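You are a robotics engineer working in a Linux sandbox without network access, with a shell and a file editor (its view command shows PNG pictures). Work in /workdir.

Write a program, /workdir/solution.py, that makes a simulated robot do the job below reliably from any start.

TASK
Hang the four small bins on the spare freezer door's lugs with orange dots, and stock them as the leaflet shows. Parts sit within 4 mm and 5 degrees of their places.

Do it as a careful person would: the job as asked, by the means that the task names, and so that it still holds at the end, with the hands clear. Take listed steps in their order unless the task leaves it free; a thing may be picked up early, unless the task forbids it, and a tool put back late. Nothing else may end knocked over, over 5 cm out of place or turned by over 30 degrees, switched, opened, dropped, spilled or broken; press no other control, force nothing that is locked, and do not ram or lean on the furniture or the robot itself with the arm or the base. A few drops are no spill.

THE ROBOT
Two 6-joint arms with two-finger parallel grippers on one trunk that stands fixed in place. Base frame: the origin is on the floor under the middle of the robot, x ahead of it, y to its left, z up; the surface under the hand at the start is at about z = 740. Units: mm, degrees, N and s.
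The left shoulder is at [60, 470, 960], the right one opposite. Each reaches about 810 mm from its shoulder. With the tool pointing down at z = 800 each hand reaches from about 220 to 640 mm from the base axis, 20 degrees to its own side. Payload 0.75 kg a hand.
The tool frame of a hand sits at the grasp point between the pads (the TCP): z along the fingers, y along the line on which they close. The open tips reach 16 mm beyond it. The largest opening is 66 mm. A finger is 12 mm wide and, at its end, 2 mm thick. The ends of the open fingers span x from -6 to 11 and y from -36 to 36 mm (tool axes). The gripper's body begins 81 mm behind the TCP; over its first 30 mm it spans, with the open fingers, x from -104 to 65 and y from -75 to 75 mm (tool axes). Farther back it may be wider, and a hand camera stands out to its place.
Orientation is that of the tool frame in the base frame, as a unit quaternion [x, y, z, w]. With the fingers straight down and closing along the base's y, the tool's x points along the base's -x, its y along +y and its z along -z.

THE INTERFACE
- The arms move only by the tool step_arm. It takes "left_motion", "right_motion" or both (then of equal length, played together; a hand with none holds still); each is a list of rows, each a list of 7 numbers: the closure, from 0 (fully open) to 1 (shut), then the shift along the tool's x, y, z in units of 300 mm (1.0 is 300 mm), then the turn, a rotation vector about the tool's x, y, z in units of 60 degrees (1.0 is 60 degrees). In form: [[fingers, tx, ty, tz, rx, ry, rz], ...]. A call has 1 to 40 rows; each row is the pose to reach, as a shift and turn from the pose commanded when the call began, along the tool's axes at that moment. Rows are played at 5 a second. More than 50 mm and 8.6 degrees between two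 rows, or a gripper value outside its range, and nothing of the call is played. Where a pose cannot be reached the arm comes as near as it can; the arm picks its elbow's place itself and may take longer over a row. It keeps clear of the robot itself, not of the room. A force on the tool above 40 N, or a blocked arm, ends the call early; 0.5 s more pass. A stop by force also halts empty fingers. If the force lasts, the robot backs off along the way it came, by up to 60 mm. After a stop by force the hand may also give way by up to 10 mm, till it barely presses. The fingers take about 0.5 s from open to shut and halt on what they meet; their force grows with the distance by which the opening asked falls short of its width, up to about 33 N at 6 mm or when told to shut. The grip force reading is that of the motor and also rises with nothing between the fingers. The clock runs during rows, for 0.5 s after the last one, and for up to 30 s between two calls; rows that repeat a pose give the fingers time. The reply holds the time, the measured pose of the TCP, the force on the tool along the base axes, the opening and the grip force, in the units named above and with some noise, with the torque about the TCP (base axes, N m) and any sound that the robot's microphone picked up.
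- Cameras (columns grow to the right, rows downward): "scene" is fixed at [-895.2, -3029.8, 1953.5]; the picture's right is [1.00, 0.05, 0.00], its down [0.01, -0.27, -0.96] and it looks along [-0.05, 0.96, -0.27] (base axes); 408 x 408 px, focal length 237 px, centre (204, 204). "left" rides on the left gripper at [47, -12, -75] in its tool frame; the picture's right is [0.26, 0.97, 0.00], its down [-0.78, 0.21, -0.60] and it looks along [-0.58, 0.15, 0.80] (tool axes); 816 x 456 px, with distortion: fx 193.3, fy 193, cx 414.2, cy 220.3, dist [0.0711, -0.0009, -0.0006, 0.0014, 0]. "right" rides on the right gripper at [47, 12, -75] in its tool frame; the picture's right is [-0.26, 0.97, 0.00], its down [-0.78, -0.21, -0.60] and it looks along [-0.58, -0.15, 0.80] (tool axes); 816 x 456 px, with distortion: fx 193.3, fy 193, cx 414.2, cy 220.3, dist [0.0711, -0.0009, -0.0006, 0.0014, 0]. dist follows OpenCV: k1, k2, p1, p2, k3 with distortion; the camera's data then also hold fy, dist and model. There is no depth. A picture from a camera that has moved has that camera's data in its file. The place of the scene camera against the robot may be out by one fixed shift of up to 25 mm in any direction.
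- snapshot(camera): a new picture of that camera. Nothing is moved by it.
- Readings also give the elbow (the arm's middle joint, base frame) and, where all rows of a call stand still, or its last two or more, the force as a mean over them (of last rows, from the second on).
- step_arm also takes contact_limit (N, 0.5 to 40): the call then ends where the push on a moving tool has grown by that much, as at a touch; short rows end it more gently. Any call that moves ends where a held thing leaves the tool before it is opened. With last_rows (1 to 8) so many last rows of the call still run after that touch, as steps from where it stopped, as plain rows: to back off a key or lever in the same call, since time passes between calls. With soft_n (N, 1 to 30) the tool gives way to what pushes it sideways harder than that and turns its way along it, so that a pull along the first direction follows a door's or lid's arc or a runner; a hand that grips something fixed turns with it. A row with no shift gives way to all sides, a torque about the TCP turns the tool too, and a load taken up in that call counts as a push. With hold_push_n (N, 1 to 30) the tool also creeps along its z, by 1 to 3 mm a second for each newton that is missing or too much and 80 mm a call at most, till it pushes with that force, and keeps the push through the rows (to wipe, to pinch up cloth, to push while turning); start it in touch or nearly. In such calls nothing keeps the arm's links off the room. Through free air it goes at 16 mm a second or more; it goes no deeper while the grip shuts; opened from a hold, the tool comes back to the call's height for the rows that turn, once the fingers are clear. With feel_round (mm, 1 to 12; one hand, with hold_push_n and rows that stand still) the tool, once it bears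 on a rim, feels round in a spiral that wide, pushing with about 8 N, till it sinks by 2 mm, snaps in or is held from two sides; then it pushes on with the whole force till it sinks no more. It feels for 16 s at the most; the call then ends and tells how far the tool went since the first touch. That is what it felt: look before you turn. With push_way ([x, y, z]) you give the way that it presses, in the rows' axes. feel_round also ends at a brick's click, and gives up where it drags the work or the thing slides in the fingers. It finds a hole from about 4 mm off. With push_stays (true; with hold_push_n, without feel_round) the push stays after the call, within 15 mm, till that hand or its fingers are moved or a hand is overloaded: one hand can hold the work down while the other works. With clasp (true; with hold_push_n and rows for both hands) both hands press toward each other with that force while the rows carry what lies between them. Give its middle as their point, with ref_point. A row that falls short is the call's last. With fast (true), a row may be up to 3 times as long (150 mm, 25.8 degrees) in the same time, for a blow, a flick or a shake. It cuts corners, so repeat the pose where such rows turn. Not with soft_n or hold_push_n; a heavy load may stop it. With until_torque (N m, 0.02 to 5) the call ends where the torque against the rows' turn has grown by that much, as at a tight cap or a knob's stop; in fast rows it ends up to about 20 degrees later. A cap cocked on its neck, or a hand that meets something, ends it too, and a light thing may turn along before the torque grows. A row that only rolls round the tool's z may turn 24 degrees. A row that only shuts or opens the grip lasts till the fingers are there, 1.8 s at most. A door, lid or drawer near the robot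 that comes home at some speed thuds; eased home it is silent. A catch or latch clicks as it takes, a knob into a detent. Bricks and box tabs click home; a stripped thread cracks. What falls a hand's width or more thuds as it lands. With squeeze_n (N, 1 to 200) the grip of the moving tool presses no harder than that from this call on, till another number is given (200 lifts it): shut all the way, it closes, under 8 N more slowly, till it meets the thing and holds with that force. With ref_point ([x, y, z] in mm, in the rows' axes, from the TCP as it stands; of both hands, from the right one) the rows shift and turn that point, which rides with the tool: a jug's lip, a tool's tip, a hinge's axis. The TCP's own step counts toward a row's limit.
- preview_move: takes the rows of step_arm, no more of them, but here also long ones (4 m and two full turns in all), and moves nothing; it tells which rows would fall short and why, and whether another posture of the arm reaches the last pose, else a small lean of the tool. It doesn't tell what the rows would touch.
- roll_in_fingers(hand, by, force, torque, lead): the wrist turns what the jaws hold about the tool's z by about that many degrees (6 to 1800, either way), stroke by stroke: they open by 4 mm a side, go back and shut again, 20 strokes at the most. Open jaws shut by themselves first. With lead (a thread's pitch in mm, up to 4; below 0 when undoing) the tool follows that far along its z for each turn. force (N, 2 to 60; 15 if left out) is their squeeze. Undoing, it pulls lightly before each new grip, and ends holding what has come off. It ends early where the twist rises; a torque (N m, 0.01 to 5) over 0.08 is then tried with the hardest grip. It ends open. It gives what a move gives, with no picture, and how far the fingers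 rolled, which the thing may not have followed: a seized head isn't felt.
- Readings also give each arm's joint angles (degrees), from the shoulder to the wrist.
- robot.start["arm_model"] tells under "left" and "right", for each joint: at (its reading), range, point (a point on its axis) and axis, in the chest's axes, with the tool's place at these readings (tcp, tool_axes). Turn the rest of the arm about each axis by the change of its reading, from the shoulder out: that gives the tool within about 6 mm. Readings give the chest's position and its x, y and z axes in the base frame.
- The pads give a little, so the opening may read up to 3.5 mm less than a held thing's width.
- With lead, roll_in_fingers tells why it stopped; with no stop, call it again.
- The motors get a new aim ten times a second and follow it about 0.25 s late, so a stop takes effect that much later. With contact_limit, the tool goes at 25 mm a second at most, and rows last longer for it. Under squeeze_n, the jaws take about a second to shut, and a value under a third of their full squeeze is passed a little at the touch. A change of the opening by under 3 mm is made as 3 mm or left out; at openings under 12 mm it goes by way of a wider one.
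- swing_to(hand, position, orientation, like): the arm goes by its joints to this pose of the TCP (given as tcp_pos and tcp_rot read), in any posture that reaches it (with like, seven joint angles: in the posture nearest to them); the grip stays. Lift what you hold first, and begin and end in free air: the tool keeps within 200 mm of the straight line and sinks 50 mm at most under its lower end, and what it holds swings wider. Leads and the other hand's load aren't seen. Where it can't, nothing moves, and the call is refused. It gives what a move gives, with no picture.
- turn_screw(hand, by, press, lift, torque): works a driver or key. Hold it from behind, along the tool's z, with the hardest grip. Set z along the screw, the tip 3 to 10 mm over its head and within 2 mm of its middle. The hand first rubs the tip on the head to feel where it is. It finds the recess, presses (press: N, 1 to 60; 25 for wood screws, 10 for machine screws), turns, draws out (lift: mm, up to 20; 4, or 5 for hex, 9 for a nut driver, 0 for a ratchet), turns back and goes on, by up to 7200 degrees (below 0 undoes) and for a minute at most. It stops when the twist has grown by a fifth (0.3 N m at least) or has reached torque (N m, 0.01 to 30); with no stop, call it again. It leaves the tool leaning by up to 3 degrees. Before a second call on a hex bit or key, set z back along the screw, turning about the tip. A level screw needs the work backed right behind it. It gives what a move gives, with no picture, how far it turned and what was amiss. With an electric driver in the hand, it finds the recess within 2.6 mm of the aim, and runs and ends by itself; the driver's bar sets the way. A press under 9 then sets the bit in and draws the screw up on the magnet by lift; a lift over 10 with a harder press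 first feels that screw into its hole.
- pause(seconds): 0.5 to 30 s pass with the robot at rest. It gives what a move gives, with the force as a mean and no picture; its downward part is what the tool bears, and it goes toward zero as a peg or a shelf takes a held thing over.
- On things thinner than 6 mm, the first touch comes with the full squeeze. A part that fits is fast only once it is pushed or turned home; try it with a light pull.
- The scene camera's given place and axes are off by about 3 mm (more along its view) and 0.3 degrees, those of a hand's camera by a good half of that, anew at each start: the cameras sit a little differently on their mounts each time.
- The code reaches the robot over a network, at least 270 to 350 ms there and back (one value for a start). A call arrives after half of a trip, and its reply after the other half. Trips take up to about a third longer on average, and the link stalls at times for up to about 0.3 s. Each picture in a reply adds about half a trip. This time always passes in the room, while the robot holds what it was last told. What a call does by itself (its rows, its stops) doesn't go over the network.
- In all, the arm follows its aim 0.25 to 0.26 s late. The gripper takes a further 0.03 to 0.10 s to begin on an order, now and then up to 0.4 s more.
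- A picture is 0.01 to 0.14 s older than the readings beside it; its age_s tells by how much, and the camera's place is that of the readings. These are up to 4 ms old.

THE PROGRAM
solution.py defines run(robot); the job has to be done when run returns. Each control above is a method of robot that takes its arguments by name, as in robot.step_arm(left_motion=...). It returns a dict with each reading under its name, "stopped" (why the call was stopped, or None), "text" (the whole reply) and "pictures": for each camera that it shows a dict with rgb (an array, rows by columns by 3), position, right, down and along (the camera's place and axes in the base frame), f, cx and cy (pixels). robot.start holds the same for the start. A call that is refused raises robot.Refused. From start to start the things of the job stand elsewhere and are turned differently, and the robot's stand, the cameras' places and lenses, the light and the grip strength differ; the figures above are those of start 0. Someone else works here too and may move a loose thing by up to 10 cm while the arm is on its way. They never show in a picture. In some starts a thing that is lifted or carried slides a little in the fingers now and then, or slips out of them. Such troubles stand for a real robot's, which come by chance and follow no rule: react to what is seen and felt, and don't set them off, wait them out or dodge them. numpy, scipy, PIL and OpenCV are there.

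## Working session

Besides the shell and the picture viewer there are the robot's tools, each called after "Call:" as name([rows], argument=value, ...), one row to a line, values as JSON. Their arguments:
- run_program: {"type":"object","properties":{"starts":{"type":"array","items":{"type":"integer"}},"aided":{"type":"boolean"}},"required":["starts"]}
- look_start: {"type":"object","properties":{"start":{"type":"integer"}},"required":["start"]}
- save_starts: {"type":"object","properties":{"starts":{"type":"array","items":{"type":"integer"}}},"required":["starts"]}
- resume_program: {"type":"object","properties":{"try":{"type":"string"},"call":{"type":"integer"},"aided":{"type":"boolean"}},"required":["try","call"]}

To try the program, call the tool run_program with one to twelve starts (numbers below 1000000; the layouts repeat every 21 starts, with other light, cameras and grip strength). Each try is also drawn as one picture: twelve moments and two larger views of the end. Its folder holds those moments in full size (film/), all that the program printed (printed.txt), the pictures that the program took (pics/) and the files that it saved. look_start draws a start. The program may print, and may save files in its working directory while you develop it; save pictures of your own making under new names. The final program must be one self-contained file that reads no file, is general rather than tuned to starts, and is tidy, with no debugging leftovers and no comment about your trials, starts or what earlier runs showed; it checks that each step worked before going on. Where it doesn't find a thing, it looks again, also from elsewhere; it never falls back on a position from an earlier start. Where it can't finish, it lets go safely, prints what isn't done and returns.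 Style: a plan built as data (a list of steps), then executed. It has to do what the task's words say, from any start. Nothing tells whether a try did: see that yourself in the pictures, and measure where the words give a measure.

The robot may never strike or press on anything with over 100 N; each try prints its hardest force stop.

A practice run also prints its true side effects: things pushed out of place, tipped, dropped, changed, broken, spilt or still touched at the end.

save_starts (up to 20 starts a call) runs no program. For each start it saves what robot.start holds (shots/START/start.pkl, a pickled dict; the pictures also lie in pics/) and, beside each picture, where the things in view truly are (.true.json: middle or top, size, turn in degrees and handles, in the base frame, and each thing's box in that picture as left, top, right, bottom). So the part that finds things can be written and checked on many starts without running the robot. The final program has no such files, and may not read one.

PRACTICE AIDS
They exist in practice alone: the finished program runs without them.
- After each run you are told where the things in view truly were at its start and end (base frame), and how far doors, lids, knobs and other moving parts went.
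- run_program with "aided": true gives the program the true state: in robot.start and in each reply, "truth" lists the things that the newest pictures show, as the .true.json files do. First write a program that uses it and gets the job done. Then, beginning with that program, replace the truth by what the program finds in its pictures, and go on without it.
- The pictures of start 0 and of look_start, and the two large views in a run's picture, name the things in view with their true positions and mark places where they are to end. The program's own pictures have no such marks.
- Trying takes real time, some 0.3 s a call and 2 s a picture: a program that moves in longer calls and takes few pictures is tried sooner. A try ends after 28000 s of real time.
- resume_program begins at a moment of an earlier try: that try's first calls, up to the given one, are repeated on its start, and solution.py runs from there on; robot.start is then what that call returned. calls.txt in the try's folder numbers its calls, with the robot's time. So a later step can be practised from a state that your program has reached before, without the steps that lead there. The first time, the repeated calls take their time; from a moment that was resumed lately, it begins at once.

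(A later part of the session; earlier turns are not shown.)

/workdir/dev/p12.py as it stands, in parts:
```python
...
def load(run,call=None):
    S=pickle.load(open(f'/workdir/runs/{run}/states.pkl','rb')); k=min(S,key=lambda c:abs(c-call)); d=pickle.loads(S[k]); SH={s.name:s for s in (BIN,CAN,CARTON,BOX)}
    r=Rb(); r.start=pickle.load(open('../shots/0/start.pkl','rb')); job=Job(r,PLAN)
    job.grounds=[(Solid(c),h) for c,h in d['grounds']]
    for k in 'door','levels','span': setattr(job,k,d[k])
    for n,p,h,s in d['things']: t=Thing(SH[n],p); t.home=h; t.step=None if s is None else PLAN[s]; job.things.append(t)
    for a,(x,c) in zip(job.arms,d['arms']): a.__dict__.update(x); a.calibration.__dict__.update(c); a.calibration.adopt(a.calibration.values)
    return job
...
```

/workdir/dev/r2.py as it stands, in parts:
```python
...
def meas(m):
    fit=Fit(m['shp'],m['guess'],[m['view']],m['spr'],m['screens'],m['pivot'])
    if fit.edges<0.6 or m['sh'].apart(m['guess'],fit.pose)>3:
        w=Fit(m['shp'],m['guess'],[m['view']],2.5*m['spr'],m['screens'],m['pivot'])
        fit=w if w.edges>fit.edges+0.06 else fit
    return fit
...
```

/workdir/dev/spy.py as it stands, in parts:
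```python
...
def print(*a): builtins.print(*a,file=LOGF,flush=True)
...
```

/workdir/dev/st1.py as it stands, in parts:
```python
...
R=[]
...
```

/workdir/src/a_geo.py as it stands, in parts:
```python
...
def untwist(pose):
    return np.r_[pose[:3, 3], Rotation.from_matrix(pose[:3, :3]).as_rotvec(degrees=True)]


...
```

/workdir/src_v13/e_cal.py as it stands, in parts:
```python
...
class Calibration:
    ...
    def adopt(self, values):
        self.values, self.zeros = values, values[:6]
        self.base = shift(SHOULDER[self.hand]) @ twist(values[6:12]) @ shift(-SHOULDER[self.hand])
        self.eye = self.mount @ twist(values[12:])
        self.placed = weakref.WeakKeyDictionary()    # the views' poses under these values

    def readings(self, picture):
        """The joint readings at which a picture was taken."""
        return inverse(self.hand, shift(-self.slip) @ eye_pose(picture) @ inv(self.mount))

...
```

```bash
cd /workdir/dev; cat > st2.py <<'E'
from un import *
def cal(m):
    c=object.__new__(Calibration); c.__dict__.update(m['cal']); c.adopt(c.values); return c
if __name__=='__main__':
  for run in sorted(glob.glob('../runs/04[679]_start*')):
    M=pickle.load(open(run+'/meas.pkl','rb'))
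    for a,m in zip(M,M[1:]):
        if m['tag']=='hang' and m['guess'][2,3]>1015:
            out=[]
            for k in a,m:
                c=cal(k); j=c.readings(k['pic']); g=inv(k['door'])@(k['pose'] if k is a else k['guess'])
                t=min((t for t in k['truth'] if t['name']=='small door bin'),key=lambda t:abs(t['centre'][2]-1066)+abs(t['centre'][1]-8))
                out.append(f"{g[:3,3]-[1.5,-107.5,297.5]} {untwist(g)[3:]} j3 {j[2]:.0f} true{t['centre'][2]:.0f} {np.array(t['foot_top_z'])-[1038.5,1098.5]} op{k['opening']}")
            print(run[8:],m['hand'][0],*out,'j',j.round())
E
python3 st2.py
```

```text
046_start13 l [-49.5   3.3  -1.4] [0.3 1.2 0.4] j3 58 true1067 [-2.5 -0.5] op2.6 [-4.2  0.6 -1. ] [ 0.3 -0.  -0.1] j3 44 true1067 [-2.5  0.5] op2.6 j [ 46.  39.  44. -51.  55.  57.]
046_start18 l [-48.5   1.   -1. ] [ 0.5 -0.3  0.2] j3 56 true1066 [-5.5 -0.5] op2.2 [-3.2  3.3 -9.4] [1.3 0.7 0.1] j3 38 true1059 [-12.5  -6.5] op3.1 j [ 43.  40.  38. -37.  60.  47.]
046_start18 r [-10.3   3.6 -11.5] [ 0.9 -0.5 -6.7] j3 32 true1058 [-13.5  -8.5] op2.2 [-5.5  1.3 -6.1] [-0.4  0.3  0.2] j3 34 true1062 [-7.5 -4.5] op2.2 j [ 48.  45.  34. -51.  61.  52.]
046_start19 l [-50.6   0.9   0.4] [ 0.2  0.2 -0.5] j3 56 true1068 [-0.5  0.5] op2.3 [-4.8  1.1  4.4] [-0.1 -0.2  0.1] j3 38 true1074 [4.5 5.5] op2.3 j [ 43.  40.  38. -39.  60.  52.]
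046_start2 l [-49.1  -0.6  -2.8] [0.2 0.4 0.3] j3 55 true1064 [-6.5 -2.5] op2.3 [-5.7  0.2  1.7] [-0.1 -0.1  0. ] j3 39 true1068 [-1.5  1.5] op2.3 j [ 45.  40.  39. -46.  60.  54.]
046_start6 l [-55.3  -1.9  -0.5] [-0.2  1.5 -0.6] j3 58 true1069 [0.5 1.5] op2.3 [-5.   1.2  1.9] [-0.2 -0.1  0.3] j3 43 true1072 [1.5 4.5] op2.3 j [ 46.  39.  43. -53.  57.  60.]
047_start21 l [-50.2  -1.5   0.3] [-0.1  0.2  0.1] j3 58 true1070 [-0.5  3.5] op2.5 [-4.2  2.4  0.4] [-0.1  0.2  0.4] j3 42 true1069 [-1.5  2.5] op2.5 j [ 42.  39.  42. -43.  57.  54.]
047_start22 l [-48.4  -0.   -1.7] [ 0.5 -0.4 -0.1] j3 56 true1066 [-3.5 -0.5] op2.3 [-5.7  0.8  2.2] [ 0.1 -0.2 -0.2] j3 40 true1070 [0.5 2.5] op2.3 j [ 44.  40.  40. -44.  60.  54.]
047_start23 l [-49.3   1.5  -2.7] [0.3 1.2 0.2] j3 57 true1066 [-3.5 -0.5] op2.2 [-5.9 -0.  -1.2] [-0.1  0.4 -0.1] j3 43 true1068 [-1.5  0.5] op2.2 j [ 45.  39.  43. -49.  58.  57.]
047_start25 l [-51.1   1.1  -1.4] [0.1 1.7 0.2] j3 53 true1065 [-6.5 -0.5] op2.2 [-3.4  1.7  1.8] [-0.1  0.1  0.1] j3 37 true1061 [-16.5   0.5] op2.7 j [ 44.  40.  37. -39.  60.  49.]
047_start25 r [-6.3  3.6 -7.9] [ 2.1 -4.5 -9. ] j3 40 true1058 [-15.5  -4.5] op2.4 [-5.5  0.7 -3.5] [-0.3  0.1  0.2] j3 35 true1064 [-7.5 -2.5] op2.4 j [ 46.  43.  35. -45.  60.  55.]
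047_start26 l [-48.   -1.1   3. ] [-0.1 -0.9  0.3] j3 56 true1071 [1.5 2.5] op2.4 [-4.9  0.7  2.2] [-0.2 -0.2 -0.3] j3 39 true1070 [0.5 1.5] op2.4 j [ 44.  40.  39. -44.  60.  52.]
047_start27 l [-48.4  -1.6  -6. ] [ 0.6 -0.2 -0.3] j3 56 true1063 [-7.5 -4.5] op2.3 [-4.4  1.4 -0.4] [-0.   0.4  0.6] j3 38 true1067 [-1.5 -0.5] op2.3 j [ 46.  42.  38. -50.  60.  57.]
047_start28 l [-48.3   1.1  -4.3] [0.5 0.  0.1] j3 57 true1063 [-6.5 -3.5] op2.5 [-3.5 -0.1 -2.8] [ 0.4 -0.1 -0.1] j3 41 true1065 [-4.5 -2.5] op2.5 j [ 43.  39.  41. -40.  58.  57.]
047_start29 l [-47.6  -0.4   2.7] [ 0.1 -1.9 -0.4] j3 56 true1070 [0.5 2.5] op2.2 [-5.5 -0.1  1.2] [-0.1  0.2  0. ] j3 35 true1069 [-0.5  1.5] op2.2 j [ 43.  41.  35. -36.  62.  51.]
047_start30 l [-50.7   0.2  -4. ] [0.2 0.8 0. ] j3 56 true1065 [-4.5 -3.5] op2.4 [-4.8  1.3  2.8] [-0.3 -0.3 -0.1] j3 41 true1071 [1.5 3.5] op2.4 j [ 46.  39.  41. -48.  57.  58.]
047_start31 l [-50.6  -0.8   1. ] [-0.2 -0.  -0.4] j3 63 true1068 [-2.5  1.5] op2.2 [-4.9  1.  -1.8] [ 0.3  0.  -0.3] j3 48 true1064 [-5.5 -3.5] op2.2 j [  39.   32.   48.  -31.   60. -134.]
047_start38 l [-47.3   1.5  -4. ] [ 0.3 -2.5  0.3] j3 59 true1062 [-7.5 -5.5] op2.4 [-5.1  0.4  4.4] [-0.1 -0.3 -0.1] j3 39 true1069 [-0.5  2.5] op2.4 j [ 44.  39.  39. -38.  58.  49.]
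049_start32 l [-50.5   0.1  -1.4] [0.2 0.1 0. ] j3 55 true1066 [-4.5 -1.5] op2.3 [-3.9 -0.4  0.8] [-0.1 -0.3 -0.1] j3 37 true1068 [-1.5  0.5] op2.3 j [ 43.  41.  37. -41.  60.  52.]
049_start33 l [-48.2  -1.2  -0.7] [ 0.3 -1.2 -0.5] j3 57 true1066 [-4.5 -1.5] op2.3 [-4.2  0.1  2.8] [-0.3 -0.1  0.3] j3 38 true1069 [-1.5  2.5] op2.3 j [ 44.  40.  38. -42.  60.  52.]
049_start34 l [-52.1  -1.   -0.8] [0.2 1.4 0.3] j3 59 true1069 [-0.5  2.5] op2.4 [-6.   1.6 -1.5] [ 0.2  0.3 -0.1] j3 47 true1069 [-2.5  2.5] op2.4 j [ 46.  37.  47. -54.  54.  60.]
049_start34 l [ 0.   1.2 -3.9] [ 0.8 -3.  -0.5] j3 42 true1064 [-8.5 -0.5] op2.4 [-5.9 -0.4  3.8] [-0.6 -0.1 -0. ] j3 36 true1072 [2.5 4.5] op2.4 j [ 46.  41.  36. -45.  62.  52.]
049_start35 l [-49.6   0.9   1. ] [ 0.1 -0.2 -0.1] j3 56 true1067 [-2.5  0.5] op2.6 [-5.   0.9  1.9] [ 0.2 -0.2  0.3] j3 39 true1069 [-0.5  1.5] op2.6 j [ 44.  39.  39. -40.  60.  55.]
049_start36 l [-51.    1.1   3. ] [-0.1 -0.6 -0.2] j3 57 true1070 [1.5 2.5] op2.2 [-4.7  0.5  0.3] [ 0.1  0.  -0. ] j3 38 true1068 [-1.5  0.5] op2.2 j [ 44.  40.  38. -39.  60.  50.]
049_start37 l [-48.2   1.   -4. ] [ 0.7 -1.  -0. ] j3 56 true1063 [-6.5 -3.5] op2.4 [-5.8  0.4  4.8] [-0.3 -0.  -0. ] j3 36 true1072 [2.5 4.5] op2.4 j [ 44.  41.  36. -40.  61.  52.]
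049_start39 l [-48.2   0.5   3.7] [-0.2 -0.4 -0.1] j3 58 true1072 [2.5 3.5] op2.4 [-4.4 -0.6 -2.5] [ 0.4 -0.1 -0.2] j3 42 true1065 [-4.5 -2.5] op2.4 j [ 43.  38.  42. -38.  57.  49.]
049_start40 l [-47.8  -2.7   2.1] [-0.1 -1.7 -0.3] j3 58 true1069 [0.5 0.5] op2.3 [-4.7  0.8  5.9] [-0.3 -0.2  0.2] j3 39 true1073 [3.5 5.5] op2.3 j [ 43.  40.  39. -40.  60.  53.]
049_start43 l [-48.3   2.2   2.1] [-0.1 -0.4  0.1] j3 57 true1070 [1.5 2.5] op2.3 [-5.3  0.1 -1.9] [ 0.3  0.1 -0.2] j3 39 true1066 [-3.5 -1.5] op2.3 j [ 44.  41.  39. -44.  60.  54.]
049_start45 l [-49.8   1.1  -3.4] [0.5 0.  0.1] j3 54 true1063 [-7.5 -2.5] op2.4 [-5.2  0.4 -3.3] [ 0.3  0.3 -0. ] j3 35 true1063 [-8.5 -3.5] op2.4 j [ 45.  42.  35. -41.  62.  49.]
049_start46 l [-46.3   3.7  -4.7] [ 1.1 -2.   0.4] j3 60 true1061 [-11.5  -4.5] op2.3 [-4.7  2.4  5.2] [-0.1 -0.4  0.3] j3 42 true1070 [-1.5  4.5] op2.3 j [ 44.  38.  42. -42.  57.  53.]
049_start47 l [-47.8   4.5   2.5] [-0.1 -0.8  0.3] j3 58 true1070 [1.5 2.5] op2.2 [-5.7  0.   0.9] [-0.1 -0.2  0. ] j3 40 true1069 [-0.5  0.5] op2.2 j [ 44.  40.  40. -45.  60.  54.]
```

```bash
cd /workdir/dev; cat > st3.py <<'E'
from st1 import *
T={'left can':280,'middle can':223.5,'right can':167,'left carton':50.5,'right carton':-33.5,'box':223.5}
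def which(r):
    x,y,z=r['true']
    if x<605: return None
    for k,v in T.items():
        if abs(y-v)<15 and abs(z-{'n':845,'x':1025}.get(k[-1],0) if 'carton' not in k else z-887)<4: return k
N=collections.defaultdict(list); last={}; P=collections.defaultdict(list)
for i,r in enumerate(R):
    k=which(r)
    if not k: continue
    if r['tag'] in('check','check-nb','reach_for','inspect') and r['d']<90:
        P[k,r['tag']].append(r['err'][:2]); last[r['run'],k]=r
    if r['tag']=='reach_for':
        nxt=[q for q in R[i+1:i+14] if q['tag']=='check' and q['run']==r['run']]
        if nxt: N[k].append((r['run'],r['true'][:2]-[627.5,T[k]],nxt[0]['true'][:2]-[627.5,T[k]],any(q['tag']=='shove' for q in R[i+1:i+2]),r['err'][:2],nxt[0]['err'][:2]))
for k,v in sorted(P.items()): print(k,len(v),np.mean(v,0),np.std(v,0),np.abs(v).max(0))
for k,v in N.items():
    print(k,len(v))
    for x in v:
        if np.hypot(*x[1])<4: print('  ',x[0],'shove' if x[3] else 'drag ',x[1],'->',x[2],f'{np.hypot(*x[1]):.1f}->{np.hypot(*x[2]):.1f}',x[4],x[5])
# opening changes in hang
d=[(round(b['op']-a['op'],1),b['run'],b['n']) for a,b in zip(R,R[1:]) if b['tag']=='hang']; print(sorted(d)[-12:])
E
python3 st3.py
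```

```text
('box', 'check') 56 [-0.3  0.6] [0.9 0.7] [2.8 2.2]
('box', 'reach_for') 28 [-0.1  0.5] [0.8 0.5] [2.1 1.8]
('left can', 'check') 38 [-0.3  0.1] [0.6 0.7] [1.2 2.2]
('left can', 'check-nb') 5 [-0.5  0.2] [0.4 0.7] [1.1 1.1]
('left can', 'reach_for') 8 [-0.3  0.8] [0.4 0.5] [1.  1.4]
('left carton', 'check') 69 [0.1 0.2] [0.5 0.6] [1.5 1.7]
('left carton', 'check-nb') 38 [-0.6 -0.3] [0.5 0.5] [1.5 1.4]
('left carton', 'reach_for') 39 [-0.   0.3] [0.4 0.5] [1.4 1.7]
('middle can', 'check') 44 [-0.7  0.1] [0.6 0.7] [1.8 1.4]
('middle can', 'check-nb') 36 [-0.2 -0.4] [0.7 0.8] [2.1 1.7]
('middle can', 'reach_for') 14 [-0.  -0.2] [0.7 0.6] [1.3 1.3]
('right can', 'check') 40 [-0.3  0.1] [0.6 0.4] [2.1 1. ]
('right can', 'check-nb') 3 [ 0.1 -0.5] [0.9 0.6] [1.2 1.3]
('right can', 'reach_for') 10 [0.1 0.1] [0.5 0.5] [1.1 1.3]
('right carton', 'check') 54 [-0.5  0.3] [0.6 0.6] [1.7 2.2]
('right carton', 'check-nb') 2 [0.1 0.8] [0.1 0.4] [0.3 1.1]
('right carton', 'inspect') 3 [-2.4  0.7] [1.3 0.2] [3.5 0.9]
('right carton', 'reach_for') 28 [-1.   0.4] [1.6 0.6] [5.8 1.9]
middle can 14
   046_start10 drag  [ 1.5 -2.5] -> [-0.5 -0.5] 2.9->0.7 [ 0.1 -0.5] [-1.5 -0.6]
   046_start6 drag  [ 2.5 -0.5] -> [ 0.5 -0.5] 2.5->0.7 [-0.3  0.3] [-0.3  0.5]
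   047_start26 drag  [ 0.5 -3.5] -> [-0.5  0.5] 3.5->0.7 [-0.4 -0.4] [-1.2 -1.1]
   047_start29 drag  [ 2.5 -1.5] -> [-1.5 -0.5] 2.9->1.6 [-0.5  0.3] [-0.9  0.5]
   047_start29 shove [-1.5 -0.5] -> [ 0.5 -1.5] 1.6->1.6 [-0.3  0.8] [0.1 0.7]
   047_start30 drag  [ 2.5 -1.5] -> [-3.5  1.5] 2.9->3.8 [ 0.2 -0.9] [ 0.1 -1. ]
   047_start30 shove [-3.5  1.5] -> [-0.5  0.5] 3.8->0.7 [ 1.3 -0.6] [ 1.3 -0.8]
   047_start31 drag  [ 1.5 -1.5] -> [ 1.5 -1.5] 2.1->2.1 [-1.2 -0.4] [-1.2 -0.3]
   047_start38 drag  [ 1.5 -2.5] -> [ 1.5 -2.5] 2.9->2.9 [-0.9  0.1] [-0.4  0.1]
   049_start36 drag  [1.5 0.5] -> [-1.5  1.5] 1.6->2.1 [ 1.3 -1.3] [-0.2 -1. ]
   049_start39 drag  [-0.5 -2.5] -> [-0.5  0.5] 2.5->0.7 [-0.4  0.3] [-0.1  0.8]
   049_start39 shove [-0.5  0.5] -> [ 0.5 -0.5] 0.7->0.7 [0.  0.3] [-0.6  1. ]
   049_start43 drag  [ 3.5 -0.5] -> [ 0.5 -0.5] 3.5->0.7 [ 0.6 -0.7] [-0.3 -0.2]
left carton 39
   046_start18 shove [ 1.5 -0.5] -> [0.5 0.5] 1.6->0.7 [-0.2 -0. ] [ 0.1 -0.2]
   046_start19 shove [1.5 0.5] -> [1.5 0.5] 1.6->1.6 [-0.1 -0.5] [-0.6  0.2]
   046_start2 shove [3.5 0.5] -> [0.5 3.5] 3.5->3.5 [-0.2 -0. ] [-0.4 -0.1]
   046_start2 shove [0.5 3.5] -> [0.5 0.5] 3.5->0.7 [-0.3 -0.3] [-0.4 -0.3]
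   047_start21 shove [ 3.5 -0.5] -> [-0.5  0.5] 3.5->0.7 [0.5 0.7] [-0.   0.4]
   047_start22 shove [ 2.5 -0.5] -> [-0.5  1.5] 2.5->1.6 [0.3 0.1] [0.5 0.5]
   047_start23 shove [-3.5  1.5] -> [-0.5  0.5] 3.8->0.7 [-0.   0.8] [-0.1  0.6]
   047_start25 shove [2.5 1.5] -> [-1.5  3.5] 2.9->3.8 [0.3 0. ] [ 0.1 -0. ]
   047_start25 shove [-1.5  3.5] -> [-1.5 -0.5] 3.8->1.6 [0.  1.1] [0.3 1.1]
   047_start26 shove [ 2.5 -1.5] -> [ 0.5 -0.5] 2.9->0.7 [-0.5  0.2] [-0.2 -0.1]
   047_start27 drag  [-1.5  0.5] -> [-1.5  0.5] 1.6->1.6 [1.4 0.4] [0.6 0.6]
   047_start27 shove [-1.5  0.5] -> [-1.5  0.5] 1.6->1.6 [-0.1  0.7] [-0.   0.6]
   047_start28 shove [ 3.5 -1.5] -> [ 0.5 -0.5] 3.8->0.7 [-0.4 -0.2] [-0.   0.1]
   047_start29 shove [ 3.5 -0.5] -> [-0.5  1.5] 3.5->1.6 [-0.3  0.3] [0.4 0.4]
   047_start30 shove [-0.5  1.5] -> [-0.5  1.5] 1.6->1.6 [ 1.3 -0.6] [ 1.5 -1. ]
   047_start38 shove [2.5 1.5] -> [-0.5  2.5] 2.9->2.5 [-0.   0.8] [0.5 1.3]
   047_start38 shove [-0.5  2.5] -> [-0.5  0.5] 2.5->0.7 [0.7 1.3] [1.1 0.5]
   049_start32 shove [1.5 1.5] -> [ 1.5 -0.5] 2.1->1.6 [-0.5  0.7] [-0.5  0.5]
   049_start34 shove [-0.5  1.5] -> [-0.5  1.5] 1.6->1.6 [-0.2 -0.1] [-0.2  0.1]
   049_start35 shove [ 2.5 -0.5] -> [0.5 0.5] 2.5->0.7 [-0.   0.1] [0.2 0.5]
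   049_start37 shove [ 3.5 -1.5] -> [0.5 0.5] 3.8->0.7 [-0.3 -0.1] [-0.1  0. ]
   049_start40 shove [0.5 3.5] -> [ 0.5 -0.5] 3.5->0.7 [-0.5  1.7] [-0.7  1.7]
   049_start46 shove [-2.5  0.5] -> [-0.5 -0.5] 2.5->0.7 [0.7 0.4] [0.2 1. ]
   049_start47 shove [-2.5  1.5] -> [0.5 0.5] 2.9->0.7 [0.  0.3] [-1.2  1.1]
right carton 28
   046_start10 shove [3.5 0.5] -> [0.5 1.5] 3.5->1.6 [0.1 0.7] [-0.1  0.3]
   046_start13 shove [-3.5  1.5] -> [1.5 0.5] 3.8->1.6 [-0.3 -0.1] [-0.8  0.2]
   046_start18 shove [-1.5  2.5] -> [0.5 2.5] 2.9->2.5 [-0.4  0. ] [-1.4  0.3]
   047_start21 shove [ 1.5 -1.5] -> [ 1.5 -1.5] 2.1->2.1 [ 0.2 -0.1] [-0.7 -0.5]
   047_start21 shove [ 1.5 -1.5] -> [ 1.5 -1.5] 2.1->2.1 [-0.5  1.1] [-0.6  1.4]
   047_start23 shove [-3.5  0.5] -> [ 0.5 -0.5] 3.5->0.7 [-0.2  0.3] [-0.5  0.8]
   047_start24 shove [-3.5  1.5] -> [-159.5  272.5] 3.8->315.7 [-5.4  1.8] [ 0.3 -0.6]
   047_start24 shove [-3.5  1.5] -> [-159.5  272.5] 3.8->315.7 [-5.8  1.9] [ 0.3 -0.6]
   047_start24 shove [-3.5  1.5] -> [-159.5  272.5] 3.8->315.7 [-5.   1.5] [ 0.3 -0.6]
   047_start27 shove [ 3.5 -0.5] -> [-0.5 -1.5] 3.5->1.6 [-0.9  0.3] [-0.3 -0.7]
   047_start38 shove [2.5 2.5] -> [-1.5  1.5] 3.5->2.1 [-0.3  0.6] [0.3 0.7]
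   049_start32 shove [ 3.5 -1.5] -> [ 0.5 -2.5] 3.8->2.5 [-0.7  0.3] [-0.7 -0.4]
   049_start40 shove [-1.5  0.5] -> [ 0.5 -0.5] 1.6->0.7 [-0.7  0.3] [-0.9  0.8]
   049_start43 shove [2.5 2.5] -> [-1.5  1.5] 3.5->2.1 [-0.8  0.3] [-0.9  0.5]
   049_start43 shove [-1.5  1.5] -> [0.5 1.5] 2.1->1.6 [-2.1  0. ] [-1.5 -0.3]
   049_start45 shove [-2.5  0.5] -> [ 1.5 -0.5] 2.5->1.6 [-0.4  0.9] [-1.3  1.1]
   049_start46 shove [ 3.5 -0.5] -> [-0.5 -2.5] 3.5->2.5 [-0.7 -0.1] [-0.3 -0.1]
   049_start47 shove [ 3.5 -0.5] -> [ 0.5 -2.5] 3.5->2.5 [-0.9 -0.4] [-0.6 -0.7]
   049_start47 shove [ 0.5 -2.5] -> [ 0.5 -1.5] 2.5->1.6 [-0.8 -0. ] [-1.1  0.6]
box 28
   046_start19 shove [-3.5 -1.5] -> [ 0.5 -1.5] 3.8->1.6 [-0.4  0.3] [0.6 0.2]
   046_start19 shove [ 0.5 -1.5] -> [-0.5 -1.5] 1.6->1.6 [2.1 0.5] [1.8 0.7]
   047_start21 shove [-1.5 -3.5] -> [ 2.5 -2.5] 3.8->3.5 [-1.   1.8] [-0.6  1.4]
   047_start22 drag  [ 1.5 -0.5] -> [-1.5 -2.5] 1.6->2.9 [1.6 0.7] [2.8 0.6]
   047_start26 drag  [-0.5  0.5] -> [ 1.5 -3.5] 0.7->3.8 [1.1 0.3] [ 0.1 -0.5]
   047_start26 drag  [ 1.5 -3.5] -> [ 1.5 -2.5] 3.8->2.9 [-0.6 -0.1] [-1.3  0.3]
   047_start27 drag  [-0.5 -1.5] -> [-0.5 -1.5] 1.6->1.6 [-0.2  0.9] [-0.3  0.9]
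   047_start29 drag  [1.5 0.5] -> [ 2.5 -3.5] 1.6->4.3 [-0.4  1.1] [-1.   0.5]
   047_start31 drag  [-0.5  0.5] -> [ 2.5 -4.5] 0.7->5.1 [-0.3  0.4] [-0.6  0.4]
   049_start36 shove [-2.5  0.5] -> [-0.5  0.5] 2.5->0.7 [ 0.5 -0.5] [-0.4 -0.5]
   049_start46 drag  [-1.5  1.5] -> [ 3.5 -2.5] 2.1->4.3 [-0.4  0.3] [-0.4  0.6]
   049_start46 shove [-2.5  0.5] -> [0.5 0.5] 2.5->0.7 [0.1 0.2] [-0.1  0.7]
left can 8
   046_start19 drag  [ 2.5 -1. ] -> [-0.5  0. ] 2.7->0.5 [-0.1  0.7] [-0.8  0. ]
   047_start21 drag  [2.5 0. ] -> [-0.5 -1. ] 2.5->1.1 [-0.3  1.4] [-0.6  1.3]
   047_start23 drag  [1.5 0. ] -> [-0.5  0. ] 1.5->0.5 [ 0.3 -0.1] [-0.6 -0.1]
   047_start25 drag  [ 2.5 -2. ] -> [ 0.5 -2. ] 3.2->2.1 [-0.4  0.9] [-0.9  1. ]
   047_start31 drag  [ 2.5 -1. ] -> [-1.5  0. ] 2.7->1.5 [-0.7  0.2] [-0.8  0. ]
   049_start35 drag  [0.5 0. ] -> [-0.5 -2. ] 0.5->2.1 [-1.   1.2] [-1.   1.2]
   049_start47 drag  [2.5 0. ] -> [ 0.5 -1. ] 2.5->1.1 [0.1 1.2] [-0.8  0.3]
right can 10
   046_start19 drag  [ 2.5 -2. ] -> [-2.5  0. ] 3.2->2.5 [-0.2  0. ] [-0.4 -0.5]
   046_start19 shove [-2.5  0. ] -> [-0.5 -1. ] 2.5->1.1 [ 0.6 -0.1] [0.3 0.1]
   047_start29 drag  [ 2.5 -1. ] -> [-1.5 -1. ] 2.7->1.8 [0.  0.2] [-0.3  0.2]
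   047_start30 drag  [ 0.5 -2. ] -> [-2.5 -1. ] 2.1->2.7 [ 0.3 -0.7] [ 0.4 -0.3]
   049_start34 drag  [ 2.5 -2. ] -> [-0.5 -1. ] 3.2->1.1 [-0.2 -0.5] [-1.  -0.5]
   049_start37 drag  [ 3.5 -1. ] -> [-1.5  1. ] 3.6->1.8 [ 1.1 -0.2] [ 0.4 -0.5]
   049_start43 drag  [ 1.5 -2. ] -> [-1.5  1. ] 2.5->1.8 [0.  0.1] [ 0.  -0.7]
   049_start47 drag  [ 2.5 -3. ] -> [-1.5 -1. ] 3.9->1.8 [-0.4  0.6] [-0.  -0.3]
[(0.0, '049_start45', 417), (0.0, '049_start45', 462), (0.0, '049_start46', 77), (0.0, '049_start46', 109), (0.0, '049_start46', 466), (0.0, '049_start46', 518), (0.0, '049_start47', 77), (0.0, '049_start47', 108), (0.0, '049_start47', 579), (0.0, '049_start47', 628), (0.5, '047_start25', 602), (0.9, '046_start18', 561)]
```

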